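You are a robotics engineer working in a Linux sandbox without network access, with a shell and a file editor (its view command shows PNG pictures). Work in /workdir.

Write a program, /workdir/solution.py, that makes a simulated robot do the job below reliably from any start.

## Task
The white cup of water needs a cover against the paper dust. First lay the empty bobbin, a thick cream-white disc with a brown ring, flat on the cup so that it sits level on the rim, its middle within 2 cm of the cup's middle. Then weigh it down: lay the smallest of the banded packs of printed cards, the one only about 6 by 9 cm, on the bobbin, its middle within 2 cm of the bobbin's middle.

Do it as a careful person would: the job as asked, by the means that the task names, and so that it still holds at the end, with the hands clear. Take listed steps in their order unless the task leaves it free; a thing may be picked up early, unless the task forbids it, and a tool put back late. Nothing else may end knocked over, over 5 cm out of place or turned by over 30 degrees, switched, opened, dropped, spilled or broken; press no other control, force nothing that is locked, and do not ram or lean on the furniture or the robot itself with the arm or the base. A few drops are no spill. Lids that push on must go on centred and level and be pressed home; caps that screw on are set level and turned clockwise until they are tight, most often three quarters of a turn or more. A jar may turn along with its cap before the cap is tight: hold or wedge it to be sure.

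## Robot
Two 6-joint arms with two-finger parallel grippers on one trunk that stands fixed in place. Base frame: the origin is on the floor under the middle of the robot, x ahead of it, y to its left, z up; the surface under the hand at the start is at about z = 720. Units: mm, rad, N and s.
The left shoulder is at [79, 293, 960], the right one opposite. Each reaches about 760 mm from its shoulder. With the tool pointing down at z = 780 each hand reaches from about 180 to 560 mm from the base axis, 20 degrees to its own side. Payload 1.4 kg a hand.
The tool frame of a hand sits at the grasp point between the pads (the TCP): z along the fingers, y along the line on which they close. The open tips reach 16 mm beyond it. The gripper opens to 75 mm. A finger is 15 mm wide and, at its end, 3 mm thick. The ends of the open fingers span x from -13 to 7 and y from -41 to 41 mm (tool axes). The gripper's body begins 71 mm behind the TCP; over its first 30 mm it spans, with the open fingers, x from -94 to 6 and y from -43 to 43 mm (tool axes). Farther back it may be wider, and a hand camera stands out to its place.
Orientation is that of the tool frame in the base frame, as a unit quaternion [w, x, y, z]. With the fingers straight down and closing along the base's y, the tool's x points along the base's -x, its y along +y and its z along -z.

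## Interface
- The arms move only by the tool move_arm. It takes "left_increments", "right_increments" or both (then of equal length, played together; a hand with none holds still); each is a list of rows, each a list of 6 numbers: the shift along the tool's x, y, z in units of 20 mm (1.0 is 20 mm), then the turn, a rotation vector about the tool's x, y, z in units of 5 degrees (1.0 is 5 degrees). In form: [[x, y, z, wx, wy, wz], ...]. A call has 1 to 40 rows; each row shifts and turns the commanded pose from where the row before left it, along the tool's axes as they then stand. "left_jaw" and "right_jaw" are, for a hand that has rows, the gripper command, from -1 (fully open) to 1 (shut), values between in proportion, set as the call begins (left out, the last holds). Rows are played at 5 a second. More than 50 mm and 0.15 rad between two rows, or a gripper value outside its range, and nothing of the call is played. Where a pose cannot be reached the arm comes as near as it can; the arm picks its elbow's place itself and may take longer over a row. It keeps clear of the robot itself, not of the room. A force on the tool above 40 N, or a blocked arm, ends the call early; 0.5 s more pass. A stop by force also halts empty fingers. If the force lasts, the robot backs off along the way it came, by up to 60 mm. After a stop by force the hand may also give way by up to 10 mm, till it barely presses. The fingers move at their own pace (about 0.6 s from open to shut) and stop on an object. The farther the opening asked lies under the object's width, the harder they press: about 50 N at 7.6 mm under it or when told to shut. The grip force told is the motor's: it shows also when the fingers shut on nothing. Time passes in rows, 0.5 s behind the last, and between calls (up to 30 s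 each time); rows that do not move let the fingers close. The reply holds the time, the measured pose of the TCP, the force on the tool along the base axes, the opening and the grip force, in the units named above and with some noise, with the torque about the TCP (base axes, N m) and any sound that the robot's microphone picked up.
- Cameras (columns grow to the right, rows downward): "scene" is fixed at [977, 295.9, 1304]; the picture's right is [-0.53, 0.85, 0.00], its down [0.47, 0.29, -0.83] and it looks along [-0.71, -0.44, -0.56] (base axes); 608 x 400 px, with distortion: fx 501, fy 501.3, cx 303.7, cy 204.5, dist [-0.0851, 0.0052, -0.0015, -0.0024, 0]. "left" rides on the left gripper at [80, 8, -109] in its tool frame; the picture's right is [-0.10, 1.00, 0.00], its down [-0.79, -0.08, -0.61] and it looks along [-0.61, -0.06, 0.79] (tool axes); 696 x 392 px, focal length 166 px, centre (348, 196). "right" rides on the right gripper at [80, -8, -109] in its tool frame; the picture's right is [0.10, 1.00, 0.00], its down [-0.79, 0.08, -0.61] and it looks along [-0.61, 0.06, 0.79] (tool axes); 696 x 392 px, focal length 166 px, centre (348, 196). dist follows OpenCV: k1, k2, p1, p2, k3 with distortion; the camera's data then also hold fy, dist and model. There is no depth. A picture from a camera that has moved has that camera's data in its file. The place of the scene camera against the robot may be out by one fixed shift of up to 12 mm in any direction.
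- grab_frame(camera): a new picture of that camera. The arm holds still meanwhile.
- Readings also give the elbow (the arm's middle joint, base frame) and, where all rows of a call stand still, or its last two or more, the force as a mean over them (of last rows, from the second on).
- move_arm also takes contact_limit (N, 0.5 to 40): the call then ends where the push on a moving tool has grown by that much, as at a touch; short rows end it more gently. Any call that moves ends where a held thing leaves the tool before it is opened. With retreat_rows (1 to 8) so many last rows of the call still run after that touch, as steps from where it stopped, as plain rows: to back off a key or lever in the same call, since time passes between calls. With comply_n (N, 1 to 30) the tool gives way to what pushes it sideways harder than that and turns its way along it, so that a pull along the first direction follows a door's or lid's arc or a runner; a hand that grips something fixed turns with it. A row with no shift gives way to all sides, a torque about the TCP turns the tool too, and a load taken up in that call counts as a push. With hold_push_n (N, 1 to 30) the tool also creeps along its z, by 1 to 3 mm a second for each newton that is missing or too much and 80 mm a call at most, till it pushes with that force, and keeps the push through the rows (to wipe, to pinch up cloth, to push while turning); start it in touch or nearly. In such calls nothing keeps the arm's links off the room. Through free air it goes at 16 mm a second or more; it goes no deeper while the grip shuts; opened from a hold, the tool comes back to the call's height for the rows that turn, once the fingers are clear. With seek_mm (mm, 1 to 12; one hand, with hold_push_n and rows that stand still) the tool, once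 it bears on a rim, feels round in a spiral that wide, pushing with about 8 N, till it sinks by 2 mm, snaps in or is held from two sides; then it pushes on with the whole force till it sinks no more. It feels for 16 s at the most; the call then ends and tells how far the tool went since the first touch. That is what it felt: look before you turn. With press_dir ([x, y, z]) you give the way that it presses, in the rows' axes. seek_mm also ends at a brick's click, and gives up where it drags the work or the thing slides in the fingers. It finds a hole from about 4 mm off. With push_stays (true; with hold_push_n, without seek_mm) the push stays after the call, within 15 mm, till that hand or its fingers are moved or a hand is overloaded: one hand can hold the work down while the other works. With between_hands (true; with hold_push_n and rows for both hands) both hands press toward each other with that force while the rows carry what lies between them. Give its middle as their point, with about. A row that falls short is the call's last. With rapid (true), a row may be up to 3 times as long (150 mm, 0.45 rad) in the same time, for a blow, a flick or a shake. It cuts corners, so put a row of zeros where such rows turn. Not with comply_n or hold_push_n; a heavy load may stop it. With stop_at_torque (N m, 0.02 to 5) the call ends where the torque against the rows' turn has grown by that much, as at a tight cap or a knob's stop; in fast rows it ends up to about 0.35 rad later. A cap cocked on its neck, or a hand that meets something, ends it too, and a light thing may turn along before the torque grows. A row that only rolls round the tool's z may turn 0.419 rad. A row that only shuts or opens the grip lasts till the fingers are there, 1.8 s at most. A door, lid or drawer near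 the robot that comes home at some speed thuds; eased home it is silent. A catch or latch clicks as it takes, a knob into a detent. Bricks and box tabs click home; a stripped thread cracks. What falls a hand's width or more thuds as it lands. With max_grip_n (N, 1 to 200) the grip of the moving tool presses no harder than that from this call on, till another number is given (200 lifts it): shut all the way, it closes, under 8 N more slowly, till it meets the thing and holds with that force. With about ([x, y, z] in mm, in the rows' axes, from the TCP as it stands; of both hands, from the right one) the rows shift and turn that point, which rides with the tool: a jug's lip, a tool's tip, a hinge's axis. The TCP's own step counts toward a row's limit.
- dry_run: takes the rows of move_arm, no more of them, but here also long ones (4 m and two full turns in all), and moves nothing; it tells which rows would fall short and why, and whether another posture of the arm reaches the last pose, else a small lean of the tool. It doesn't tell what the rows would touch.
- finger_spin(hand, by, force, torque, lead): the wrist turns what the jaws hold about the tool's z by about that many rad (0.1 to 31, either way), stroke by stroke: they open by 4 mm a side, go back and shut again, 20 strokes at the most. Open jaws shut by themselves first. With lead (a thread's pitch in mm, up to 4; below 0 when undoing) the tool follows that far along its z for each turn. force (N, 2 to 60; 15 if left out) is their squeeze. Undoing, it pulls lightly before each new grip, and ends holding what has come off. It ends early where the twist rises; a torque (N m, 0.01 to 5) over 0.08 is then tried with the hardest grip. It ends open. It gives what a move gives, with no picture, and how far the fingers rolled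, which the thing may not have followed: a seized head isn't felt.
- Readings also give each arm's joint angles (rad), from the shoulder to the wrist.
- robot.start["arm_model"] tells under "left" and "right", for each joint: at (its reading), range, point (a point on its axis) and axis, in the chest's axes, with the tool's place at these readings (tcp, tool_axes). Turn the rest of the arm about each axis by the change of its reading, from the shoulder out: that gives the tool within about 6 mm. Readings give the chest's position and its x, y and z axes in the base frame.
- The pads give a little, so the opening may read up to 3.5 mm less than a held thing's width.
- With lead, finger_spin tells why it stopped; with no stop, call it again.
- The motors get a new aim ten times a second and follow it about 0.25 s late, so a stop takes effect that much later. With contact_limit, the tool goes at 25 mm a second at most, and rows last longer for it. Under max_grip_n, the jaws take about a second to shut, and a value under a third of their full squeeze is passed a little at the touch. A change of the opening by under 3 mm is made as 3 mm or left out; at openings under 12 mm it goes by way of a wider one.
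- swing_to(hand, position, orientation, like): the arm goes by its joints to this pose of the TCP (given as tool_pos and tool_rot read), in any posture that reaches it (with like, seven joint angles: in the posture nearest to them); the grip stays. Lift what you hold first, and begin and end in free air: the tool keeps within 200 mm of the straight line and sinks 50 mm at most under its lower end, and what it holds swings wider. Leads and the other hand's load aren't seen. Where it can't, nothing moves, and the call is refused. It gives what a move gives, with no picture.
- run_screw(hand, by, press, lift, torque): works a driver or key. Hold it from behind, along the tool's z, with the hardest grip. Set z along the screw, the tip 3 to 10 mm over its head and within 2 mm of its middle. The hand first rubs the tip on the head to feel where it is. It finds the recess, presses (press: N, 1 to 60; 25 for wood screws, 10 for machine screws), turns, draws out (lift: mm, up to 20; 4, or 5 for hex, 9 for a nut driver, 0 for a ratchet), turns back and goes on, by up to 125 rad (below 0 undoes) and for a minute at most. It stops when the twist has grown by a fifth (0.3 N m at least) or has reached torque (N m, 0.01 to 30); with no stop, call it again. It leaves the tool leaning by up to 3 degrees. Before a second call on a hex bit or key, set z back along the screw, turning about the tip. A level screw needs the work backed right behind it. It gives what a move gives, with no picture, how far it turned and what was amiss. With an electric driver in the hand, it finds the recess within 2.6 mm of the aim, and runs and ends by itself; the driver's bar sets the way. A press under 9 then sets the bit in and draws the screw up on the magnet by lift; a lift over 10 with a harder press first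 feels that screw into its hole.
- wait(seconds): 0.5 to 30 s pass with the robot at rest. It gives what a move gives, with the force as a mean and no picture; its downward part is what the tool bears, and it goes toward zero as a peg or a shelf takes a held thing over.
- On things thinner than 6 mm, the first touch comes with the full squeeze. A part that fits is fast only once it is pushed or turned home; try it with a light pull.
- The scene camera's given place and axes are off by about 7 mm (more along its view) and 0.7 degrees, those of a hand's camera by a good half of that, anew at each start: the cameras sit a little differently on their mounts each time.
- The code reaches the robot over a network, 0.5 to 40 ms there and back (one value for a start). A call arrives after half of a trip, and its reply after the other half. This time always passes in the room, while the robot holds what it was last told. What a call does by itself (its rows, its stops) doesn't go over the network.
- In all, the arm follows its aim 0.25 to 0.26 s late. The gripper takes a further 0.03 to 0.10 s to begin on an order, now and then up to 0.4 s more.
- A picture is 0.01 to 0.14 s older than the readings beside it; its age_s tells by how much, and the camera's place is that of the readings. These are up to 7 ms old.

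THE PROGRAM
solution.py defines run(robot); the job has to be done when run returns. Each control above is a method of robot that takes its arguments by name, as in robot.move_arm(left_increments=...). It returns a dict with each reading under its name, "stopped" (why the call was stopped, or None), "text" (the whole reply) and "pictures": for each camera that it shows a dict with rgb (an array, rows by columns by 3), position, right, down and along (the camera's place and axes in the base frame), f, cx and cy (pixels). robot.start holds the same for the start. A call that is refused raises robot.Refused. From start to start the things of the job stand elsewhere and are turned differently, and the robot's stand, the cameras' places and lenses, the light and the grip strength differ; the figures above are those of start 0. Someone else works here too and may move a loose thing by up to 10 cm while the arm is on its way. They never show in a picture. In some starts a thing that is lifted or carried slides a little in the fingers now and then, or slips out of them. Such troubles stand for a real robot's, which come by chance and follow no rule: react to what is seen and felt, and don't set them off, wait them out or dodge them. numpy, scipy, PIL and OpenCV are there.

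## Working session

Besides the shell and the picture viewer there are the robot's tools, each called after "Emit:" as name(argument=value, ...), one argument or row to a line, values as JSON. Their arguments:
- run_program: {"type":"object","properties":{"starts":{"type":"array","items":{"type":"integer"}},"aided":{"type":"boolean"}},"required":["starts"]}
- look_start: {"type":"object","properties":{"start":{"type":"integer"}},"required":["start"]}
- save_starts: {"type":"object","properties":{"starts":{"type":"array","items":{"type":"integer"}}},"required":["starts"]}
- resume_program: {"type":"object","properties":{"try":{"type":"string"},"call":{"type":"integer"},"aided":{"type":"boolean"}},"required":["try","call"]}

Start 0 reads:
t: 0.0
left_tool_pos: [361.2, 163.7, 954.3]
left_tool_rot: [0.009, 0.002, 1.0, -0.001]
left_force: [0.7, 1.1, 1.9]
left_torque: [-0.01, 0.0, -0.01]
left_opening: 75.0
left_finger_force: 0.1
left_joint angles: [0.379, 0.368, 0.0, 1.487, 1.271, 1.576, 0.375]
left_elbow: [167.0, 256.7, 1205.8]
right_tool_pos: [254.6, -473.1, 962.6]
right_tool_rot: [-0.001, 0.001, 1.0, -0.005]
right_force: [1.6, 0.0, 0.5]
right_torque: [-0.03, 0.02, 0.0]
right_opening: 75.0
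right_finger_force: 0.1
right_joint angles: [-0.621, 0.084, 0.0, 1.806, 1.244, 1.58, -0.62]
right_elbow: [94.2, -324.9, 1222.9]
chest position: [-0.1, 0.1, 960.0]
chest axes: [[1.0, -0.0002, 0.0], [0.0002, 1.0, 0.0], [0.0, 0.0, 1.0]]
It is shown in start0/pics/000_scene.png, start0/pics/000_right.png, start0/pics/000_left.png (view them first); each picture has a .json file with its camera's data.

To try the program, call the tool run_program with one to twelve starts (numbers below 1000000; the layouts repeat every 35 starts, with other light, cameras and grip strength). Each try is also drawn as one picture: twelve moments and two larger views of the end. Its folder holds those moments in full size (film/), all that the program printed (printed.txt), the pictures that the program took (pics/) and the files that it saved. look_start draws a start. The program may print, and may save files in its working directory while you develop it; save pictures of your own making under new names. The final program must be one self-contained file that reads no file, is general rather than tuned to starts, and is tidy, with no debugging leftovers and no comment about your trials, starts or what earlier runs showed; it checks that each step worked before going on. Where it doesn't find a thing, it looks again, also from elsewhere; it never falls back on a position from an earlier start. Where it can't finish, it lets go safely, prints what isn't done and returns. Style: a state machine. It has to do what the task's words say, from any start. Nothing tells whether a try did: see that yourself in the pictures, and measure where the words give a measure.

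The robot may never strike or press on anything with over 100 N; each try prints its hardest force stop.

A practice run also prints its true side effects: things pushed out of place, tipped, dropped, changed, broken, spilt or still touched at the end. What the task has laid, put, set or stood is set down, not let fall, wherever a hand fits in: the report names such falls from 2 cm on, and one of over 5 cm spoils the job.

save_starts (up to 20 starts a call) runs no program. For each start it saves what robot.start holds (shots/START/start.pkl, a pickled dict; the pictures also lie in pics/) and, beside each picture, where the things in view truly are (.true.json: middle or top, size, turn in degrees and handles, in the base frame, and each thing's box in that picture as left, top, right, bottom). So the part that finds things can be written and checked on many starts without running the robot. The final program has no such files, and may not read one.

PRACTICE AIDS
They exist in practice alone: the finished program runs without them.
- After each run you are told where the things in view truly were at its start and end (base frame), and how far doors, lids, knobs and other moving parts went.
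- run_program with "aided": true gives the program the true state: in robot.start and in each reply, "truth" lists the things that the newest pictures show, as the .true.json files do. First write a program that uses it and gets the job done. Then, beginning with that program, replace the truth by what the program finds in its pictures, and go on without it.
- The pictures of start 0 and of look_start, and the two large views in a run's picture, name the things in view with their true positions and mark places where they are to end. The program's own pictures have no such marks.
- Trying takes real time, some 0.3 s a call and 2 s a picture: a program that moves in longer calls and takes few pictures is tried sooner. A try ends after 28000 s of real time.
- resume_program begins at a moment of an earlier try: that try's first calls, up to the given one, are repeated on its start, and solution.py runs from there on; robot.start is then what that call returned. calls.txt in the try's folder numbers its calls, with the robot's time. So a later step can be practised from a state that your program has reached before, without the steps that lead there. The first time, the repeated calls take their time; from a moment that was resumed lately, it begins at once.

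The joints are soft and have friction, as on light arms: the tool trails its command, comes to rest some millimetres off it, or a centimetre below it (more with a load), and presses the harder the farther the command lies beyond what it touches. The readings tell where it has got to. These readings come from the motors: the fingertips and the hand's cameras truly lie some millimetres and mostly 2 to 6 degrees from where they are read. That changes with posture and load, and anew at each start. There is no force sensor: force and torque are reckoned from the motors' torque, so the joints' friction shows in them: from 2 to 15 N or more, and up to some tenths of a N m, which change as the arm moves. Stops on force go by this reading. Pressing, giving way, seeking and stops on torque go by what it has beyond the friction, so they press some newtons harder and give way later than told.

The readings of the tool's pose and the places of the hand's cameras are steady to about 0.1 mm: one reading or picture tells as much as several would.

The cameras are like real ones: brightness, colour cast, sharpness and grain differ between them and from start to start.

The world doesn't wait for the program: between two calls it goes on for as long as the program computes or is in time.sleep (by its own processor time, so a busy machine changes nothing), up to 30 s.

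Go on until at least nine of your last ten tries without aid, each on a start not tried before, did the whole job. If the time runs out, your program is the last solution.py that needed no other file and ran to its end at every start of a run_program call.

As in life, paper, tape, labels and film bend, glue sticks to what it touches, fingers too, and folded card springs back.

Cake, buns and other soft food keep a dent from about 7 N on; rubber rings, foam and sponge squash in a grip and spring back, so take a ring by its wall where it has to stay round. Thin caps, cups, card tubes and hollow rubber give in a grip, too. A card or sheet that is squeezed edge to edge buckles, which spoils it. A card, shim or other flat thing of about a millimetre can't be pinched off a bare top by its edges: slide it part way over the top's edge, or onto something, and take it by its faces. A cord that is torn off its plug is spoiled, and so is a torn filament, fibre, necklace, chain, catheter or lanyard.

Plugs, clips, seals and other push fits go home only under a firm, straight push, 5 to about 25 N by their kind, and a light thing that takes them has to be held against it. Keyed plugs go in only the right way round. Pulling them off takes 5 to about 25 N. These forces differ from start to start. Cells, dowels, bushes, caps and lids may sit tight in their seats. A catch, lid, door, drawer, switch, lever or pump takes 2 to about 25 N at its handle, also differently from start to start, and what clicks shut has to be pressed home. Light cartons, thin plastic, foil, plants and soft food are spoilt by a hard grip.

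```bash
cd /workdir && ls -laR . | head -50 && cat start0/pics/*.json; nproc; free -g; python3 -V; pip list 2>/dev/null | head -50
```

```text
.:
total 16
drwxr-xr-x  4 agent agent 4096 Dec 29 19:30 .
drwxr-xr-x 22 root  root  4096 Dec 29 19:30 ..
drwxr-xr-x  2 agent agent 4096 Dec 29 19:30 pics
drwxr-xr-x  3 agent agent 4096 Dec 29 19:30 start0

./pics:
total 8
drwxr-xr-x 2 agent agent 4096 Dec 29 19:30 .
drwxr-xr-x 4 agent agent 4096 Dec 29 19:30 ..

./start0:
total 12
drwxr-xr-x 3 agent agent 4096 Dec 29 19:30 .
drwxr-xr-x 4 agent agent 4096 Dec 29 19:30 ..
drwxr-xr-x 2 agent agent 4096 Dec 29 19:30 pics

./start0/pics:
total 1080
drwxr-xr-x 2 agent agent   4096 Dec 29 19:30 .
drwxr-xr-x 3 agent agent   4096 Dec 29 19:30 ..
-rw-r--r-- 1 agent agent    196 Jan  1  1970 000_left.json
-rw-r--r-- 1 agent agent 387090 Jan  1  1970 000_left.png
-rw-r--r-- 1 agent agent    198 Jan  1  1970 000_right.json
-rw-r--r-- 1 agent agent 348150 Jan  1  1970 000_right.png
-rw-r--r-- 1 agent agent    275 Jan  1  1970 000_scene.json
-rw-r--r-- 1 agent agent 347662 Jan  1  1970 000_scene.png
{"position": [278.8, 171.9, 1062.4], "right": [0.1012, 0.9949, 0.0012], "down": [0.7747, -0.0796, 0.6273], "along": [0.6241, -0.0627, -0.7788], "f": 166.1, "cx": 348.0, "cy": 196.0, "age_s": 0.02}{"position": [174.3, -479.4, 1071.9], "right": [-0.0952, 0.9954, -0.0096], "down": [0.7871, 0.0812, 0.6115], "along": [0.6094, 0.0507, -0.7912], "f": 166.1, "cx": 348.0, "cy": 196.0, "age_s": 0.026}{"position": [977.0, 295.9, 1304.0], "right": [-0.5276, 0.8495, 0.0], "down": [0.4736, 0.2942, -0.8301], "along": [-0.7052, -0.438, -0.5576], "f": 501.0, "cx": 303.7, "cy": 204.5, "fy": 501.3, "dist": [-0.0851, 0.0052, -0.0015, -0.0024, 0], "model": "radial", "age_s": 0.025}2
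               total        used        free      shared  buff/cache   available
Mem:               3           0           3           0           0           3
Swap:              0           0           0
Python 3.13.15
```

View /workdir/start0/pics/000_scene.png

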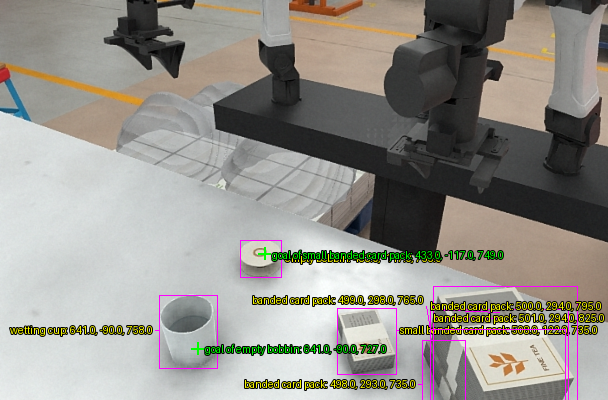

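View /workdir/start0/pics/000_left.png

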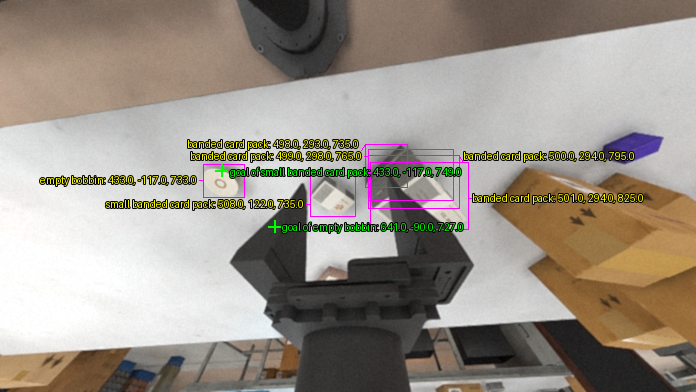

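View /workdir/start0/pics/000_right.png

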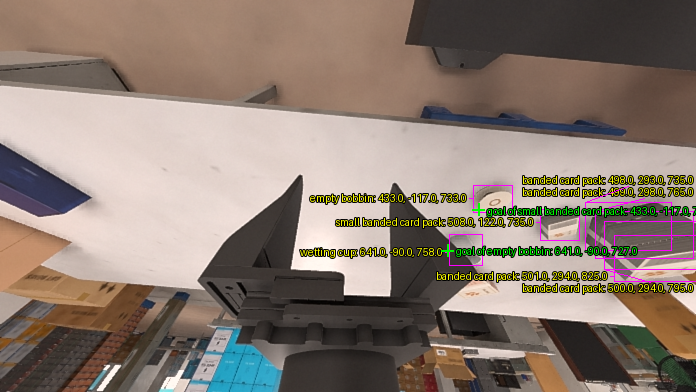

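Emit:
save_starts(
  starts=[0,1,2,3,4,5,6,7,8,9,10,11,12,13,14,15,16,17,18,19],
)

```text
shots/0: start.pkl, pics/000_scene.true.json, pics/000_right.true.json, pics/000_left.true.json
shots/1: start.pkl, pics/000_scene.true.json, pics/000_right.true.json, pics/000_left.true.json
shots/2: start.pkl, pics/000_scene.true.json, pics/000_right.true.json, pics/000_left.true.json
shots/3: start.pkl, pics/000_scene.true.json, pics/000_right.true.json, pics/000_left.true.json
shots/4: start.pkl, pics/000_scene.true.json, pics/000_right.true.json, pics/000_left.true.json
shots/5: start.pkl, pics/000_scene.true.json, pics/000_right.true.json, pics/000_left.true.json
shots/6: start.pkl, pics/000_scene.true.json, pics/000_right.true.json, pics/000_left.true.json
shots/7: start.pkl, pics/000_scene.true.json, pics/000_right.true.json, pics/000_left.true.json
shots/8: start.pkl, pics/000_scene.true.json, pics/000_right.true.json, pics/000_left.true.json
shots/9: start.pkl, pics/000_scene.true.json, pics/000_right.true.json, pics/000_left.true.json
shots/10: start.pkl, pics/000_scene.true.json, pics/000_right.true.json, pics/000_left.true.json
shots/11: start.pkl, pics/000_scene.true.json, pics/000_right.true.json, pics/000_left.true.json
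shots/12: start.pkl, pics/000_scene.true.json, pics/000_right.true.json, pics/000_left.true.json
shots/13: start.pkl, pics/000_scene.true.json, pics/000_right.true.json, pics/000_left.true.json
shots/14: start.pkl, pics/000_scene.true.json, pics/000_right.true.json, pics/000_left.true.json
shots/15: start.pkl, pics/000_scene.true.json, pics/000_right.true.json, pics/000_left.true.json
shots/16: start.pkl, pics/000_scene.true.json, pics/000_right.true.json, pics/000_left.true.json
shots/17: start.pkl, pics/000_scene.true.json, pics/000_right.true.json, pics/000_left.true.json
shots/18: start.pkl, pics/000_scene.true.json, pics/000_right.true.json, pics/000_left.true.json
shots/19: start.pkl, pics/000_scene.true.json, pics/000_right.true.json, pics/000_left.true.json
```

```bash
cd /workdir && ls -R shots/0; cat shots/0/pics/000_scene.true.json; echo; python3 -c "
import pickle
s=pickle.load(open('shots/0/start.pkl','rb'))
for k,v in s.items():
    if k=='pictures':
        for c,p in v.items(): print(c,{a:(b if a!='rgb' else b.shape) for a,b in p.items()})
    else: print(k,':',v)
"; python3 -c "import numpy, scipy, cv2, PIL; print(numpy.__version__, scipy.__version__, cv2.__version__, PIL.__version__)"; python3 -c "import matplotlib; print(matplotlib.__version__)"; python3 -c "import sklearn" ; python3 -c "import torch"; which gcc g++ cc
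```

```text
shots/0:
pics
start.pkl

shots/0/pics:
000_left.json
000_left.png
000_left.true.json
000_right.json
000_right.png
000_right.true.json
000_scene.json
000_scene.png
000_scene.true.json
{"time_s": 0.0, "things": [{"name": "empty bobbin", "centre": [433.0, -117.0, 733.0], "size": [72.0, 72.0, 26.0], "yaw": 75.0, "tilt": 0, "foot_top_z": [720.0, 746.0], "box": [240, 240, 281, 277]}, {"name": "wetting cup", "centre": [641.0, -90.0, 758.0], "size": [74.0, 72.0, 75.0], "yaw": 116.0, "tilt": 0, "foot_top_z": [720.0, 795.0], "box": [159, 295, 217, 368]}, {"name": "small banded card pack", "centre": [508.0, 122.0, 735.0], "size": [90.0, 60.0, 30.0], "yaw": -138.0, "tilt": 0, "foot_top_z": [720.0, 750.0], "box": [337, 308, 396, 374]}, {"name": "banded card pack", "centre": [501.0, 294.0, 825.0], "size": [150.0, 110.0, 30.0], "yaw": -142.0, "tilt": 0, "foot_top_z": [810.0, 840.0], "box": [433, 286, 577, 409]}, {"name": "banded card pack", "centre": [500.0, 294.0, 795.0], "size": [150.0, 110.0, 30.0], "yaw": -141.0, "tilt": 0, "foot_top_z": [780.0, 810.0], "box": [430, 309, 568, 415]}, {"name": "banded card pack", "centre": [499.0, 298.0, 765.0], "size": [150.0, 110.0, 30.0], "yaw": -140.0, "tilt": 0, "foot_top_z": [750.0, 780.0], "box": [430, 329, 565, 415]}, {"name": "banded card pack", "centre": [498.0, 293.0, 735.0], "size": [150.0, 110.0, 30.0], "yaw": -139.0, "tilt": 0, "foot_top_z": [720.0, 750.0], "box": [422, 340, 465, 415]}]}
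stopped : None
text : t: 0.0
left_tool_pos: [361.2, 163.7, 954.3]
left_tool_rot: [0.009, 0.002, 1.0, -0.001]
left_force: [0.7, 1.1, 1.9]
left_torque: [-0.01, 0.0, -0.01]
left_opening: 75.0
left_finger_force: 0.1
left_joint angles: [0.379, 0.368, 0.0, 1.487, 1.271, 1.576, 0.375]
left_elbow: [167.0, 256.7, 1205.8]
right_tool_pos: [254.6, -473.1, 962.6]
right_tool_rot: [-0.001, 0.001, 1.0, -0.005]
right_force: [1.6, 0.0, 0.5]
right_torque: [-0.03, 0.02, 0.0]
right_opening: 75.0
right_finger_force: 0.1
right_joint angles: [-0.621, 0.084, 0.0, 1.806, 1.244, 1.58, -0.62]
right_elbow: [94.2, -324.9, 1222.9]
chest position: [-0.1, 0.1, 960.0]
chest axes: [[1.0, -0.0002, 0.0], [0.0002, 1.0, 0.0], [0.0, 0.0, 1.0]]
t : 0.0
left_tool_pos : [361.2, 163.7, 954.3]
left_tool_rot : [0.009, 0.002, 1.0, -0.001]
left_force : [0.7, 1.1, 1.9]
left_torque : [-0.01, 0.0, -0.01]
left_opening : 75.0
left_finger_force : 0.1
left_joint angles : [0.379, 0.368, 0.0, 1.487, 1.271, 1.576, 0.375]
left_elbow : [167.0, 256.7, 1205.8]
right_tool_pos : [254.6, -473.1, 962.6]
right_tool_rot : [-0.001, 0.001, 1.0, -0.005]
right_force : [1.6, 0.0, 0.5]
right_torque : [-0.03, 0.02, 0.0]
right_opening : 75.0
right_finger_force : 0.1
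right_joint angles : [-0.621, 0.084, 0.0, 1.806, 1.244, 1.58, -0.62]
right_elbow : [94.2, -324.9, 1222.9]
chest position : [-0.1, 0.1, 960.0]
chest axes : [[1.0, -0.0002, 0.0], [0.0002, 1.0, 0.0], [0.0, 0.0, 1.0]]
scene {'position': array([ 977. ,  295.9, 1304. ]), 'right': array([-0.5276,  0.8495,  0.    ]), 'down': array([ 0.4736,  0.2942, -0.8301]), 'along': array([-0.7052, -0.438 , -0.5576]), 'f': 501.0, 'cx': 303.7, 'cy': 204.5, 'fy': 501.3, 'dist': array([-0.0851,  0.0052, -0.0015, -0.0024,  0.    ]), 'model': 'radial', 'age_s': 0.025, 'rgb': (400, 608, 3)}
right {'position': array([ 174.3, -479.4, 1071.9]), 'right': array([-0.0952,  0.9954, -0.0096]), 'down': array([0.7871, 0.0812, 0.6115]), 'along': array([ 0.6094,  0.0507, -0.7912]), 'f': 166.1, 'cx': 348.0, 'cy': 196.0, 'age_s': 0.026, 'rgb': (392, 696, 3)}
left {'position': array([ 278.8,  171.9, 1062.4]), 'right': array([0.1012, 0.9949, 0.0012]), 'down': array([ 0.7747, -0.0796,  0.6273]), 'along': array([ 0.6241, -0.0627, -0.7788]), 'f': 166.1, 'cx': 348.0, 'cy': 196.0, 'age_s': 0.02, 'rgb': (392, 696, 3)}
arm_model : {'left': {'at': [0.37874, 0.36792, 0.0, 1.48632, 1.2699, 1.57603, 0.37525], 'range': [[-2.58309, 3.01942], [-1.53589, 2.05949], [0.0, 0.0], [0.03491, 3.05433], [-1.53589, 1.53589], [0.03491, 3.10669], [-2.05949, 2.05949]], 'point': [[60.0, 300.0, -40.9], [78.6, 292.6, 0.0], [78.6, 292.6, 0.0], [166.8, 257.5, 246.3], [401.0, 164.3, 235.4], [438.8, 149.2, 162.1], [402.8, 163.8, 126.1]], 'axis': [[0.0, 0.0, -1.0], [0.3697, 0.9291, 0.0], [0.0, 0.0, 0.0], [0.3697, 0.9291, 0.0], [0.3697, 0.9291, 0.0], [0.929, -0.3697, 0.0173], [-0.018, 0.0016, 0.9998]], 'slides': [False, False, False, False, False, False, False], 'tcp': [361.1, 163.7, -5.7], 'tool_axes': [[-0.9998, 0.0034, -0.018], [0.0034, 1.0, -0.0015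], [0.018, -0.0016, -0.9998]]}, 'right': {'at': [-0.62169, 0.0843, 0.0, 1.80694, 1.24512, 1.58005, -0.61977], 'range': [[-2.58309, 3.01942], [-1.53589, 2.05949], [0.0, 0.0], [0.03491, 3.05433], [-1.53589, 1.53589], [0.03491, 3.10669], [-2.05949, 2.05949]], 'point': [[60.0, -300.0, -40.9], [76.3, -311.6, 0.0], [76.3, -311.6, 0.0], [94.4, -324.6, 263.1], [298.7, -471.0, 242.8], [331.1, -494.3, 169.0], [299.0, -471.6, 133.5]], 'axis': [[0.0, 0.0, 1.0], [0.5824, 0.8129, 0.0], [0.0, 0.0, 0.0], [0.5824, 0.8129, 0.0], [0.5824, 0.8129, 0.0], [-0.8129, 0.5824, -0.0051], [-0.0013, -0.0105, -0.9999]], 'slides': [False, False, False, False, False, False, False], 'tcp': [254.8, -472.9, 2.6], 'tool_axes': [[-1.0, 0.0019, 0.0013], [0.0019, 0.9999, -0.0105], [-0.0013, -0.0105, -0.9999]]}}
2.3.5 1.16.1 4.12.0 12.3.0Traceback (most recent call last):
  File "<string>", line 1, in <module>
    import matplotlib; print(matplotlib.__version__)
    ^^^^^^^^^^^^^^^^^
ModuleNotFoundError: No module named 'matplotlib'
Traceback (most recent call last):
  File "<string>", line 1, in <module>
    import sklearn
ModuleNotFoundError: No module named 'sklearn'
Traceback (most recent call last):
  File "<string>", line 1, in <module>
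    import torch
ModuleNotFoundError: No module named 'torch'
which: no gcc in (/usr/local/sbin:/usr/local/bin:/usr/sbin:/usr/bin:/sbin:/bin)
which: no g++ in (/usr/local/sbin:/usr/local/bin:/usr/sbin:/usr/bin:/sbin:/bin)
which: no cc in (/usr/local/sbin:/usr/local/bin:/usr/sbin:/usr/bin:/sbin:/bin)
```

Emit:
save_starts(
  starts=[20,21,22,23,24,25,26,27,28,29,30,31,32,33,34,35,36,37,38,39],
)

```text
shots/20: start.pkl, pics/000_scene.true.json, pics/000_right.true.json, pics/000_left.true.json
shots/21: start.pkl, pics/000_scene.true.json, pics/000_right.true.json, pics/000_left.true.json
shots/22: start.pkl, pics/000_scene.true.json, pics/000_right.true.json, pics/000_left.true.json
shots/23: start.pkl, pics/000_scene.true.json, pics/000_right.true.json, pics/000_left.true.json
shots/24: start.pkl, pics/000_scene.true.json, pics/000_right.true.json, pics/000_left.true.json
shots/25: start.pkl, pics/000_scene.true.json, pics/000_right.true.json, pics/000_left.true.json
shots/26: start.pkl, pics/000_scene.true.json, pics/000_right.true.json, pics/000_left.true.json
shots/27: start.pkl, pics/000_scene.true.json, pics/000_right.true.json, pics/000_left.true.json
shots/28: start.pkl, pics/000_scene.true.json, pics/000_right.true.json, pics/000_left.true.json
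shots/29: start.pkl, pics/000_scene.true.json, pics/000_right.true.json, pics/000_left.true.json
shots/30: start.pkl, pics/000_scene.true.json, pics/000_right.true.json, pics/000_left.true.json
shots/31: start.pkl, pics/000_scene.true.json, pics/000_right.true.json, pics/000_left.true.json
shots/32: start.pkl, pics/000_scene.true.json, pics/000_right.true.json, pics/000_left.true.json
shots/33: start.pkl, pics/000_scene.true.json, pics/000_right.true.json, pics/000_left.true.json
shots/34: start.pkl, pics/000_scene.true.json, pics/000_right.true.json, pics/000_left.true.json
shots/35: start.pkl, pics/000_scene.true.json, pics/000_right.true.json, pics/000_left.true.json
shots/36: start.pkl, pics/000_scene.true.json, pics/000_right.true.json, pics/000_left.true.json
shots/37: start.pkl, pics/000_scene.true.json, pics/000_right.true.json, pics/000_left.true.json
shots/38: start.pkl, pics/000_scene.true.json, pics/000_right.true.json, pics/000_left.true.json
shots/39: start.pkl, pics/000_scene.true.json, pics/000_right.true.json, pics/000_left.true.json
```

```bash
cd /workdir && mkdir -p dev view && cat > dev/summ.py <<'E'
import pickle, json, numpy as np, cv2, glob, os
def truth(i):
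    T={}
    for c in ['scene','left','right']:
        for t in json.load(open(f'shots/{i}/pics/000_{c}.true.json'))['things']:
            T.setdefault((t['name'],tuple(t['centre'])),[t,[]])[1].append(c[0])
    return T
for i in range(40):
    s=pickle.load(open(f'shots/{i}/start.pkl','rb'))
    T=truth(i)
    print(i,'L',s['left_tool_pos'],'R',s['right_tool_pos'],'cam',s['pictures']['scene']['position'],s['pictures']['scene']['f'],s['pictures']['left']['f'], s['chest position'])
    nb=[t for (n,c),(t,cs) in T.items() if n=='banded card pack']
    for (n,c),(t,cs) in T.items():
        if n!='banded card pack': print('    ',n,c,t['size'],t['yaw'],t['tilt'],''.join(cs))
    if nb: print('     big',len(nb),[(t['centre']) for t in nb], nb[0]['size'])
E
python3 dev/summ.py
```

```text
0 L [361.2, 163.7, 954.3] R [254.6, -473.1, 962.6] cam [ 977.   295.9 1304. ] 501.0 166.1 [-0.1, 0.1, 960.0]
     empty bobbin (433.0, -117.0, 733.0) [72.0, 72.0, 26.0] 75.0 0 slr
     wetting cup (641.0, -90.0, 758.0) [74.0, 72.0, 75.0] 116.0 0 slr
     small banded card pack (508.0, 122.0, 735.0) [90.0, 60.0, 30.0] -138.0 0 slr
     big 4 [[501.0, 294.0, 825.0], [500.0, 294.0, 795.0], [499.0, 298.0, 765.0], [498.0, 293.0, 735.0]] [150.0, 110.0, 30.0]
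1 L [270.0, 32.1, 993.2] R [316.8, -234.9, 957.0] cam [ 826.1  343.7 1301.3] 501.0 166.1 [0.0, -0.0, 959.8]
     empty bobbin (412.0, -187.0, 733.0) [72.0, 72.0, 26.0] -143.0 0 slr
     wetting cup (607.0, -159.0, 758.0) [74.0, 72.0, 75.0] 81.0 0 slr
     small banded card pack (428.0, 20.0, 735.0) [90.0, 60.0, 30.0] -138.0 0 slr
     big 4 [[442.0, 168.0, 825.0], [441.0, 168.0, 795.0], [440.0, 172.0, 765.0], [439.0, 167.0, 735.0]] [150.0, 110.0, 30.0]
2 L [342.2, 197.9, 941.5] R [321.9, -93.5, 969.1] cam [ 892.8 -363.2 1280.9] 465.3 166.1 [0.0, 0.0, 960.2]
     empty bobbin (415.0, -43.0, 733.0) [72.0, 72.0, 26.0] 105.0 0 slr
     wetting cup (621.0, -57.0, 758.0) [74.0, 72.0, 75.0] -17.0 0 slr
     small banded card pack (511.0, 194.0, 735.0) [90.0, 60.0, 30.0] -138.0 0 slr
     big 4 [[451.0, 351.0, 825.0], [450.0, 351.0, 795.0], [449.0, 355.0, 765.0], [448.0, 350.0, 735.0]] [150.0, 110.0, 30.0]
3 L [328.2, 55.7, 921.5] R [314.9, -237.0, 1026.5] cam [  12.2 -638.2 1393.1] 501.0 166.1 [0.0, 0.1, 960.1]
     empty bobbin (294.0, -184.0, 733.0) [72.0, 72.0, 26.0] 179.0 0 slr
     wetting cup (666.0, -229.0, 758.0) [74.0, 72.0, 75.0] -40.0 0 slr
     small banded card pack (488.0, -39.0, 735.0) [90.0, 60.0, 30.0] -138.0 0 slr
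     big 4 [[451.0, 119.0, 825.0], [450.0, 119.0, 795.0], [449.0, 123.0, 765.0], [448.0, 118.0, 735.0]] [150.0, 110.0, 30.0]
4 L [262.9, 70.3, 975.2] R [324.6, -223.7, 977.7] cam [ 949.4    9.2 1375.1] 501.0 166.1 [0.0, 0.0, 960.0]
     empty bobbin (409.0, -101.0, 733.0) [72.0, 72.0, 26.0] 96.0 0 slr
     wetting cup (589.0, -206.0, 758.0) [74.0, 72.0, 75.0] -130.0 0 slr
     small banded card pack (441.0, 13.0, 735.0) [90.0, 60.0, 30.0] -138.0 0 slr
     big 4 [[501.0, 169.0, 825.0], [500.0, 169.0, 795.0], [499.0, 173.0, 765.0], [498.0, 168.0, 735.0]] [150.0, 110.0, 30.0]
5 L [353.3, 179.3, 920.5] R [306.6, -129.8, 983.8] cam [ 942.1  281.  1430.7] 501.0 166.1 [0.1, 0.2, 960.0]
     empty bobbin (471.0, -72.0, 733.0) [72.0, 72.0, 26.0] 99.0 0 slr
     wetting cup (715.0, -75.0, 758.0) [74.0, 72.0, 75.0] -172.0 0 slr
     small banded card pack (589.0, 108.0, 735.0) [90.0, 60.0, 30.0] -138.0 0 slr
     big 4 [[501.0, 280.0, 825.0], [500.0, 280.0, 795.0], [499.0, 284.0, 765.0], [498.0, 279.0, 735.0]] [150.0, 110.0, 30.0]
6 L [329.7, 64.3, 920.6] R [306.7, -248.7, 946.9] cam [ 854.1 -119.4 1461.8] 435.4 166.1 [0.0, 0.1, 960.0]
     empty bobbin (392.0, -147.0, 733.0) [72.0, 72.0, 26.0] 43.0 0 slr
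     wetting cup (572.0, -185.0, 758.0) [74.0, 72.0, 75.0] -41.0 0 slr
     small banded card pack (530.0, 55.0, 735.0) [90.0, 60.0, 30.0] -138.0 0 slr
     big 4 [[416.0, 218.0, 825.0], [415.0, 218.0, 795.0], [414.0, 222.0, 765.0], [413.0, 217.0, 735.0]] [150.0, 110.0, 30.0]
7 L [315.1, 240.9, 993.7] R [267.9, -54.6, 989.9] cam [ 937.6  -93.5 1262.4] 501.0 166.1 [-0.1, -0.0, 959.9]
     empty bobbin (390.0, 24.0, 733.0) [72.0, 72.0, 26.0] -90.0 0 slr
     wetting cup (560.0, 54.0, 758.0) [74.0, 72.0, 75.0] -90.0 0 slr
     small banded card pack (481.0, 184.0, 735.0) [90.0, 60.0, 30.0] -138.0 0 slr
     big 4 [[451.0, 352.0, 825.0], [450.0, 352.0, 795.0], [449.0, 356.0, 765.0], [448.0, 351.0, 735.0]] [150.0, 110.0, 30.0]
8 L [321.5, 83.3, 920.3] R [317.1, -234.1, 995.3] cam [ 848.9  167.2 1498.4] 501.0 166.1 [-0.0, -0.1, 960.1]
     empty bobbin (436.0, -76.0, 733.0) [72.0, 72.0, 26.0] -37.0 0 slr
     wetting cup (652.0, -215.0, 758.0) [74.0, 72.0, 75.0] -132.0 0 slr
     small banded card pack (586.0, 59.0, 735.0) [90.0, 60.0, 30.0] -138.0 0 slr
     big 4 [[546.0, 218.0, 825.0], [545.0, 218.0, 795.0], [544.0, 222.0, 765.0], [543.0, 217.0, 735.0]] [150.0, 110.0, 30.0]
9 L [321.5, 77.3, 940.9] R [321.8, -299.5, 984.5] cam [ 711.2 -529.6 1395.4] 480.8 166.1 [-0.0, -0.0, 960.1]
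     empty bobbin (433.0, -231.0, 733.0) [72.0, 72.0, 26.0] 36.0 0 slr
     wetting cup (626.0, -167.0, 758.0) [74.0, 72.0, 75.0] -14.0 0 slr
     small banded card pack (564.0, -17.0, 735.0) [90.0, 60.0, 30.0] -138.0 0 slr
     big 4 [[551.0, 157.0, 825.0], [550.0, 157.0, 795.0], [549.0, 161.0, 765.0], [548.0, 156.0, 735.0]] [150.0, 110.0, 30.0]
10 L [266.3, 51.9, 983.3] R [299.2, -147.7, 988.9] cam [ 669.6   24.8 1435.4] 480.6 166.1 [-0.1, 0.2, 960.2]
     empty bobbin (306.0, -110.0, 733.0) [72.0, 72.0, 26.0] -90.0 0 slr
     wetting cup (419.0, -80.0, 758.0) [74.0, 72.0, 75.0] 14.0 0 slr
     small banded card pack (367.0, 54.0, 735.0) [90.0, 60.0, 30.0] -138.0 0 slr
     big 4 [[367.0, 218.0, 825.0], [366.0, 218.0, 795.0], [365.0, 222.0, 765.0], [364.0, 217.0, 735.0]] [150.0, 110.0, 30.0]
11 L [269.6, 34.7, 962.3] R [373.5, -352.4, 924.9] cam [ 8.9860e+02 -1.0000e-01  1.2794e+03] 481.4 166.1 [-0.0, 0.2, 960.0]
     empty bobbin (391.0, -207.0, 733.0) [72.0, 72.0, 26.0] 37.0 0 slr
     wetting cup (513.0, -199.0, 758.0) [74.0, 72.0, 75.0] -103.0 0 slr
     small banded card pack (505.0, -63.0, 735.0) [90.0, 60.0, 30.0] -138.0 0 slr
     big 4 [[451.0, 105.0, 825.0], [450.0, 105.0, 795.0], [449.0, 109.0, 765.0], [448.0, 104.0, 735.0]] [150.0, 110.0, 30.0]
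12 L [270.9, 24.2, 947.5] R [277.5, -282.3, 967.0] cam [ 948.4 -313.  1419.5] 420.8 166.1 [-0.0, -0.0, 960.0]
     empty bobbin (357.0, -261.0, 733.0) [72.0, 72.0, 26.0] 50.0 0 slr
     wetting cup (633.0, -274.0, 758.0) [74.0, 72.0, 75.0] 78.0 0 slr
     small banded card pack (501.0, -22.0, 735.0) [90.0, 60.0, 30.0] -138.0 0 slr
     big 4 [[501.0, 142.0, 825.0], [500.0, 142.0, 795.0], [499.0, 146.0, 765.0], [498.0, 141.0, 735.0]] [150.0, 110.0, 30.0]
13 L [298.0, 153.1, 986.0] R [299.9, -141.9, 1000.0] cam [1127.6   29.7 1272. ] 494.2 166.1 [-0.0, 0.1, 959.9]
     empty bobbin (448.0, -85.0, 733.0) [72.0, 72.0, 26.0] 48.0 0 slr
     wetting cup (695.0, -79.0, 758.0) [74.0, 72.0, 75.0] -101.0 0 slr
     small banded card pack (541.0, 161.0, 735.0) [90.0, 60.0, 30.0] -138.0 0 slr
     big 4 [[551.0, 321.0, 825.0], [550.0, 321.0, 795.0], [549.0, 325.0, 765.0], [548.0, 320.0, 735.0]] [150.0, 110.0, 30.0]
14 L [369.5, 142.5, 920.8] R [297.0, -148.6, 980.8] cam [ 934.8   97.9 1364.5] 494.5 166.1 [-0.0, 0.1, 960.1]
     empty bobbin (346.0, -117.0, 733.0) [72.0, 72.0, 26.0] -37.0 0 slr
     wetting cup (581.0, -116.0, 758.0) [74.0, 72.0, 75.0] -80.0 0 slr
     small banded card pack (415.0, 78.0, 735.0) [90.0, 60.0, 30.0] -138.0 0 slr
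     big 4 [[451.0, 235.0, 825.0], [450.0, 235.0, 795.0], [449.0, 239.0, 765.0], [448.0, 234.0, 735.0]] [150.0, 110.0, 30.0]
15 L [322.2, 75.8, 919.8] R [368.1, -206.3, 945.0] cam [ 778.7  373.6 1435.8] 501.0 166.1 [0.0, 0.1, 960.0]
     empty bobbin (483.0, -149.0, 733.0) [72.0, 72.0, 26.0] -103.0 0 slr
     wetting cup (733.0, -125.0, 758.0) [74.0, 72.0, 75.0] 98.0 0 slr
     small banded card pack (568.0, 55.0, 735.0) [90.0, 60.0, 30.0] -138.0 0 slr
     big 4 [[614.0, 218.0, 825.0], [613.0, 218.0, 795.0], [612.0, 222.0, 765.0], [611.0, 217.0, 735.0]] [150.0, 110.0, 30.0]
16 L [273.1, -21.0, 920.8] R [271.4, -360.4, 944.4] cam [1282.7 -150.6 1555. ] 501.0 166.1 [-0.1, -0.2, 960.1]
     empty bobbin (361.0, -286.0, 733.0) [72.0, 72.0, 26.0] -75.0 0 slr
     wetting cup (590.0, -328.0, 758.0) [74.0, 72.0, 75.0] -101.0 0 slr
     small banded card pack (546.0, -75.0, 735.0) [90.0, 60.0, 30.0] -138.0 0 slr
     big 4 [[501.0, 90.0, 825.0], [500.0, 90.0, 795.0], [499.0, 94.0, 765.0], [498.0, 89.0, 735.0]] [150.0, 110.0, 30.0]
17 L [379.5, 328.2, 942.9] R [299.2, -401.7, 962.3] cam [ 938.1 -243.8 1491.8] 501.0 166.1 [0.1, 0.2, 959.9]
     empty bobbin (408.0, 5.0, 733.0) [72.0, 72.0, 26.0] 41.0 0 slr
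     wetting cup (610.0, 146.0, 758.0) [74.0, 72.0, 75.0] -90.0 0 slr
     small banded card pack (479.0, 276.0, 735.0) [90.0, 60.0, 30.0] -138.0 0 slr
     big 4 [[501.0, 444.0, 825.0], [500.0, 444.0, 795.0], [499.0, 448.0, 765.0], [498.0, 443.0, 735.0]] [150.0, 110.0, 30.0]
18 L [262.9, 68.4, 983.3] R [320.7, -294.9, 966.7] cam [ 987.6 -424.3 1302.2] 456.8 166.1 [-0.1, 0.0, 960.0]
     empty bobbin (454.0, -152.0, 733.0) [72.0, 72.0, 26.0] -180.0 0 slr
     wetting cup (614.0, -272.0, 758.0) [74.0, 72.0, 75.0] -145.0 0 slr
     small banded card pack (599.0, -18.0, 735.0) [90.0, 60.0, 30.0] -138.0 0 slr
     big 4 [[551.0, 147.0, 825.0], [550.0, 147.0, 795.0], [549.0, 151.0, 765.0], [548.0, 146.0, 735.0]] [150.0, 110.0, 30.0]
19 L [261.2, 73.7, 972.2] R [336.5, -206.1, 919.3] cam [1028.3 -145.8 1239.1] 484.0 166.1 [0.1, -0.0, 960.1]
     empty bobbin (388.0, -128.0, 733.0) [72.0, 72.0, 26.0] -56.0 0 slr
     wetting cup (615.0, -103.0, 758.0) [74.0, 72.0, 75.0] -1.0 0 slr
     small banded card pack (457.0, 115.0, 735.0) [90.0, 60.0, 30.0] -138.0 0 slr
     big 4 [[451.0, 281.0, 825.0], [450.0, 281.0, 795.0], [449.0, 285.0, 765.0], [448.0, 280.0, 735.0]] [150.0, 110.0, 30.0]
20 L [308.6, 129.5, 983.5] R [357.8, -164.4, 947.1] cam [ 863.8  258.4 1411.7] 479.2 166.1 [0.1, -0.1, 960.0]
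     empty bobbin (459.0, -129.0, 733.0) [72.0, 72.0, 26.0] 70.0 0 slr
     wetting cup (610.0, -95.0, 758.0) [74.0, 72.0, 75.0] 61.0 0 slr
     small banded card pack (547.0, 130.0, 735.0) [90.0, 60.0, 30.0] -138.0 0 slr
     big 4 [[551.0, 292.0, 825.0], [550.0, 292.0, 795.0], [549.0, 296.0, 765.0], [548.0, 291.0, 735.0]] [150.0, 110.0, 30.0]
21 L [320.7, 88.9, 949.3] R [324.2, -223.4, 1002.2] cam [ 825.2   98.1 1458.4] 501.0 166.1 [0.0, 0.1, 959.9]
     empty bobbin (526.0, -242.0, 733.0) [72.0, 72.0, 26.0] -106.0 0 slr
     wetting cup (627.0, -124.0, 758.0) [74.0, 72.0, 75.0] 140.0 0 slr
     small banded card pack (568.0, 1.0, 735.0) [90.0, 60.0, 30.0] -138.0 0 slr
     big 4 [[614.0, 168.0, 825.0], [613.0, 168.0, 795.0], [612.0, 172.0, 765.0], [611.0, 167.0, 735.0]] [150.0, 110.0, 30.0]
22 L [271.7, 19.2, 921.1] R [289.7, -268.5, 1003.7] cam [ 893.2  150.6 1312.2] 501.0 166.1 [-0.1, -0.2, 960.0]
     empty bobbin (385.0, -166.0, 733.0) [72.0, 72.0, 26.0] -161.0 0 slr
     wetting cup (532.0, -252.0, 758.0) [74.0, 72.0, 75.0] -97.0 0 slr
     small banded card pack (430.0, -8.0, 735.0) [90.0, 60.0, 30.0] -138.0 0 slr
     big 4 [[501.0, 161.0, 825.0], [500.0, 161.0, 795.0], [499.0, 165.0, 765.0], [498.0, 160.0, 735.0]] [150.0, 110.0, 30.0]
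23 L [324.0, 75.2, 941.9] R [290.4, -164.9, 984.1] cam [ 966.1   75.8 1405.3] 492.6 166.1 [0.2, -0.1, 960.1]
     empty bobbin (464.0, -151.0, 733.0) [72.0, 72.0, 26.0] -143.0 0 slr
     wetting cup (667.0, -145.0, 758.0) [74.0, 72.0, 75.0] 159.0 0 slr
     small banded card pack (548.0, 9.0, 735.0) [90.0, 60.0, 30.0] -138.0 0 slr
     big 4 [[593.0, 168.0, 825.0], [592.0, 168.0, 795.0], [591.0, 172.0, 765.0], [590.0, 167.0, 735.0]] [150.0, 110.0, 30.0]
24 L [321.9, 96.6, 970.8] R [352.5, -246.1, 962.4] cam [ 886.  -317.  1378.3] 501.0 166.1 [-0.0, -0.1, 960.1]
     empty bobbin (413.0, -191.0, 733.0) [72.0, 72.0, 26.0] 139.0 0 slr
     wetting cup (567.0, -190.0, 758.0) [74.0, 72.0, 75.0] 55.0 0 slr
     small banded card pack (508.0, 76.0, 735.0) [90.0, 60.0, 30.0] -138.0 0 slr
     big 4 [[501.0, 240.0, 825.0], [500.0, 240.0, 795.0], [499.0, 244.0, 765.0], [498.0, 239.0, 735.0]] [150.0, 110.0, 30.0]
25 L [323.7, 75.2, 920.8] R [317.3, -234.1, 964.7] cam [ 907.8  -31.6 1228.3] 501.0 166.1 [-0.2, 0.2, 959.8]
     empty bobbin (362.0, -249.0, 733.0) [72.0, 72.0, 26.0] -151.0 0 slr
     wetting cup (438.0, -98.0, 758.0) [74.0, 72.0, 75.0] 92.0 0 slr
     small banded card pack (396.0, 20.0, 735.0) [90.0, 60.0, 30.0] -138.0 0 slr
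     big 4 [[410.0, 168.0, 825.0], [409.0, 168.0, 795.0], [408.0, 172.0, 765.0], [407.0, 167.0, 735.0]] [150.0, 110.0, 30.0]
26 L [270.6, -38.2, 921.8] R [265.6, -290.5, 953.1] cam [1045.3 -323.5 1312. ] 501.0 166.1 [0.0, -0.1, 960.1]
     empty bobbin (456.0, -317.0, 733.0) [72.0, 72.0, 26.0] -37.0 0 slr
     wetting cup (606.0, -366.0, 758.0) [74.0, 72.0, 75.0] -115.0 0 slr
     small banded card pack (475.0, -123.0, 735.0) [90.0, 60.0, 30.0] -138.0 0 slr
     big 4 [[551.0, 36.0, 825.0], [550.0, 36.0, 795.0], [549.0, 40.0, 765.0], [548.0, 35.0, 735.0]] [150.0, 110.0, 30.0]
27 L [312.5, 243.0, 948.1] R [271.7, -33.0, 955.3] cam [1246.3  439.4 1476. ] 501.0 166.1 [-0.1, -0.2, 960.1]
     empty bobbin (440.0, 130.0, 733.0) [72.0, 72.0, 26.0] -90.0 0 slr
     wetting cup (610.0, 160.0, 758.0) [74.0, 72.0, 75.0] -90.0 0 slr
     small banded card pack (547.0, 300.0, 735.0) [90.0, 60.0, 30.0] -138.0 0 slr
     big 4 [[501.0, 458.0, 825.0], [500.0, 458.0, 795.0], [499.0, 462.0, 765.0], [498.0, 457.0, 735.0]] [150.0, 110.0, 30.0]
28 L [324.3, 74.1, 920.8] R [344.4, -192.4, 959.8] cam [ 737.4  -82.8 1387.3] 462.6 166.1 [-0.2, -0.1, 959.9]
     empty bobbin (296.0, -110.0, 733.0) [72.0, 72.0, 26.0] -90.0 0 slr
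     wetting cup (415.0, -103.0, 758.0) [74.0, 72.0, 75.0] -33.0 0 slr
     small banded card pack (364.0, 62.0, 735.0) [90.0, 60.0, 30.0] -138.0 0 slr
     big 4 [[357.0, 218.0, 825.0], [356.0, 218.0, 795.0], [355.0, 222.0, 765.0], [354.0, 217.0, 735.0]] [150.0, 110.0, 30.0]
29 L [326.1, 67.9, 921.2] R [300.0, -255.8, 976.9] cam [ 973.5 -455.5 1247.2] 484.3 166.1 [0.1, 0.0, 960.0]
     empty bobbin (479.0, -228.0, 733.0) [72.0, 72.0, 26.0] -163.0 0 slr
     wetting cup (610.0, -241.0, 758.0) [74.0, 72.0, 75.0] -106.0 0 slr
     small banded card pack (542.0, -13.0, 735.0) [90.0, 60.0, 30.0] -138.0 0 slr
     big 4 [[551.0, 160.0, 825.0], [550.0, 160.0, 795.0], [549.0, 164.0, 765.0], [548.0, 159.0, 735.0]] [150.0, 110.0, 30.0]
30 L [252.0, 106.8, 1012.8] R [386.5, -173.2, 920.0] cam [1063.9  209.7 1305.9] 487.0 166.1 [-0.1, -0.1, 960.0]
     empty bobbin (509.0, -138.0, 733.0) [72.0, 72.0, 26.0] -59.0 0 slr
     wetting cup (678.0, -147.0, 758.0) [74.0, 72.0, 75.0] 48.0 0 slr
     small banded card pack (649.0, 98.0, 735.0) [90.0, 60.0, 30.0] -138.0 0 slr
     big 2 [[604.0, 268.0, 825.0], [603.0, 268.0, 795.0]] [150.0, 110.0, 30.0]
31 L [287.6, 168.6, 998.2] R [323.5, -77.4, 955.8] cam [1243.6    2.  1529.1] 501.0 166.1 [-0.1, -0.2, 960.0]
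     empty bobbin (347.0, -45.0, 733.0) [72.0, 72.0, 26.0] -98.0 0 slr
     wetting cup (560.0, 86.0, 758.0) [74.0, 72.0, 75.0] -90.0 0 slr
     small banded card pack (448.0, 213.0, 735.0) [90.0, 60.0, 30.0] -138.0 0 slr
     big 4 [[451.0, 384.0, 825.0], [450.0, 384.0, 795.0], [449.0, 388.0, 765.0], [448.0, 383.0, 735.0]] [150.0, 110.0, 30.0]
32 L [261.3, 75.8, 1010.8] R [331.7, -213.6, 973.3] cam [ 815.8  173.5 1387.6] 450.9 166.1 [-0.1, 0.0, 960.2]
     empty bobbin (405.0, -183.0, 733.0) [72.0, 72.0, 26.0] 46.0 0 slr
     wetting cup (517.0, -144.0, 758.0) [74.0, 72.0, 75.0] -156.0 0 slr
     small banded card pack (502.0, 99.0, 735.0) [90.0, 60.0, 30.0] -138.0 0 slr
     big 4 [[450.0, 268.0, 825.0], [449.0, 268.0, 795.0], [448.0, 272.0, 765.0], [447.0, 267.0, 735.0]] [150.0, 110.0, 30.0]
33 L [325.9, 77.3, 920.3] R [281.3, -175.9, 1009.9] cam [1221.6  319.  1449.3] 501.0 166.1 [-0.0, 0.0, 959.9]
     empty bobbin (337.0, -125.0, 733.0) [72.0, 72.0, 26.0] -97.0 0 slr
     wetting cup (517.0, -130.0, 758.0) [74.0, 72.0, 75.0] -119.0 0 slr
     small banded card pack (413.0, 135.0, 735.0) [90.0, 60.0, 30.0] -138.0 0 slr
     big 4 [[451.0, 296.0, 825.0], [450.0, 296.0, 795.0], [449.0, 300.0, 765.0], [448.0, 295.0, 735.0]] [150.0, 110.0, 30.0]
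34 L [311.1, 119.5, 953.8] R [355.7, -170.5, 942.7] cam [1273.1 -138.2 1500.1] 501.0 166.1 [-0.1, 0.1, 960.2]
     empty bobbin (362.0, -88.0, 733.0) [72.0, 72.0, 26.0] 22.0 0 slr
     wetting cup (621.0, -65.0, 758.0) [74.0, 72.0, 75.0] 91.0 0 slr
     small banded card pack (514.0, -27.0, 735.0) [90.0, 60.0, 30.0] -138.0 0 slr
     big 4 [[501.0, 133.0, 825.0], [500.0, 133.0, 795.0], [499.0, 137.0, 765.0], [498.0, 132.0, 735.0]] [150.0, 110.0, 30.0]
35 L [261.5, 75.6, 996.6] R [254.7, -473.1, 957.0] cam [ 920.2  239.4 1416.5] 501.0 166.1 [-0.0, 0.0, 960.1]
     empty bobbin (433.0, -117.0, 733.0) [72.0, 72.0, 26.0] 75.0 0 slr
     wetting cup (641.0, -90.0, 758.0) [74.0, 72.0, 75.0] 116.0 0 slr
     small banded card pack (508.0, 122.0, 735.0) [90.0, 60.0, 30.0] -138.0 0 slr
     big 4 [[501.0, 294.0, 825.0], [500.0, 294.0, 795.0], [499.0, 298.0, 765.0], [498.0, 293.0, 735.0]] [150.0, 110.0, 30.0]
36 L [329.3, 48.8, 921.3] R [337.5, -204.3, 942.9] cam [ 936.6   40.4 1371. ] 500.2 166.1 [0.1, 0.2, 960.0]
     empty bobbin (412.0, -187.0, 733.0) [72.0, 72.0, 26.0] -143.0 0 slr
     wetting cup (607.0, -159.0, 758.0) [74.0, 72.0, 75.0] 81.0 0 slr
     small banded card pack (428.0, 20.0, 735.0) [90.0, 60.0, 30.0] -138.0 0 slr
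     big 4 [[442.0, 168.0, 825.0], [441.0, 168.0, 795.0], [440.0, 172.0, 765.0], [439.0, 167.0, 735.0]] [150.0, 110.0, 30.0]
37 L [311.7, 120.9, 945.6] R [312.1, -119.6, 967.4] cam [ 870.1  123.9 1482. ] 460.8 166.1 [-0.0, -0.1, 960.0]
     empty bobbin (415.0, -43.0, 733.0) [72.0, 72.0, 26.0] 105.0 0 slr
     wetting cup (621.0, -57.0, 758.0) [74.0, 72.0, 75.0] -17.0 0 slr
     small banded card pack (511.0, 194.0, 735.0) [90.0, 60.0, 30.0] -138.0 0 slr
     big 4 [[451.0, 351.0, 825.0], [450.0, 351.0, 795.0], [449.0, 355.0, 765.0], [448.0, 350.0, 735.0]] [150.0, 110.0, 30.0]
38 L [272.5, 21.5, 920.6] R [351.3, -261.0, 980.4] cam [ 814.9 -537.5 1444.6] 424.2 166.1 [-0.0, -0.1, 960.1]
     empty bobbin (294.0, -184.0, 733.0) [72.0, 72.0, 26.0] 179.0 0 slr
     wetting cup (666.0, -229.0, 758.0) [74.0, 72.0, 75.0] -40.0 0 slr
     small banded card pack (488.0, -39.0, 735.0) [90.0, 60.0, 30.0] -138.0 0 slr
     big 4 [[451.0, 119.0, 825.0], [450.0, 119.0, 795.0], [449.0, 123.0, 765.0], [448.0, 118.0, 735.0]] [150.0, 110.0, 30.0]
39 L [320.8, 86.2, 920.7] R [417.2, -317.3, 919.3] cam [ 782.2 -394.5 1446.8] 402.3 166.1 [0.0, 0.1, 960.0]
     empty bobbin (409.0, -101.0, 733.0) [72.0, 72.0, 26.0] 96.0 0 slr
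     wetting cup (589.0, -206.0, 758.0) [74.0, 72.0, 75.0] -130.0 0 slr
     small banded card pack (441.0, 13.0, 735.0) [90.0, 60.0, 30.0] -138.0 0 slr
     big 4 [[501.0, 169.0, 825.0], [500.0, 169.0, 795.0], [499.0, 173.0, 765.0], [498.0, 168.0, 735.0]] [150.0, 110.0, 30.0]
```

```bash
cd /workdir && cat > dev/sheet.py <<'E'
import pickle, numpy as np, cv2, sys
def sheet(ims, cols, path):
    h=max(i.shape[0] for i in ims); w=max(i.shape[1] for i in ims)
    rows=(len(ims)+cols-1)//cols
    S=np.zeros((rows*h,cols*w,3),np.uint8)
    for k,im in enumerate(ims):
        r,c=divmod(k,cols); S[r*h:r*h+im.shape[0],c*w:c*w+im.shape[1]]=im
    cv2.imwrite(path,S[...,::-1])
if __name__=='__main__':
  for b in range(0,36,12):
    ims=[]
    for i in range(b,b+12):
        s=pickle.load(open(f'shots/{i}/start.pkl','rb'))
        im=s['pictures']['scene']['rgb'].copy()
        cv2.putText(im,str(i),(5,25),0,0.9,(255,0,0),2)
        ims.append(im)
    sheet(ims,3,f'view/scene{b}.png')
E
python3 dev/sheet.py
```

```text
(no output)
```

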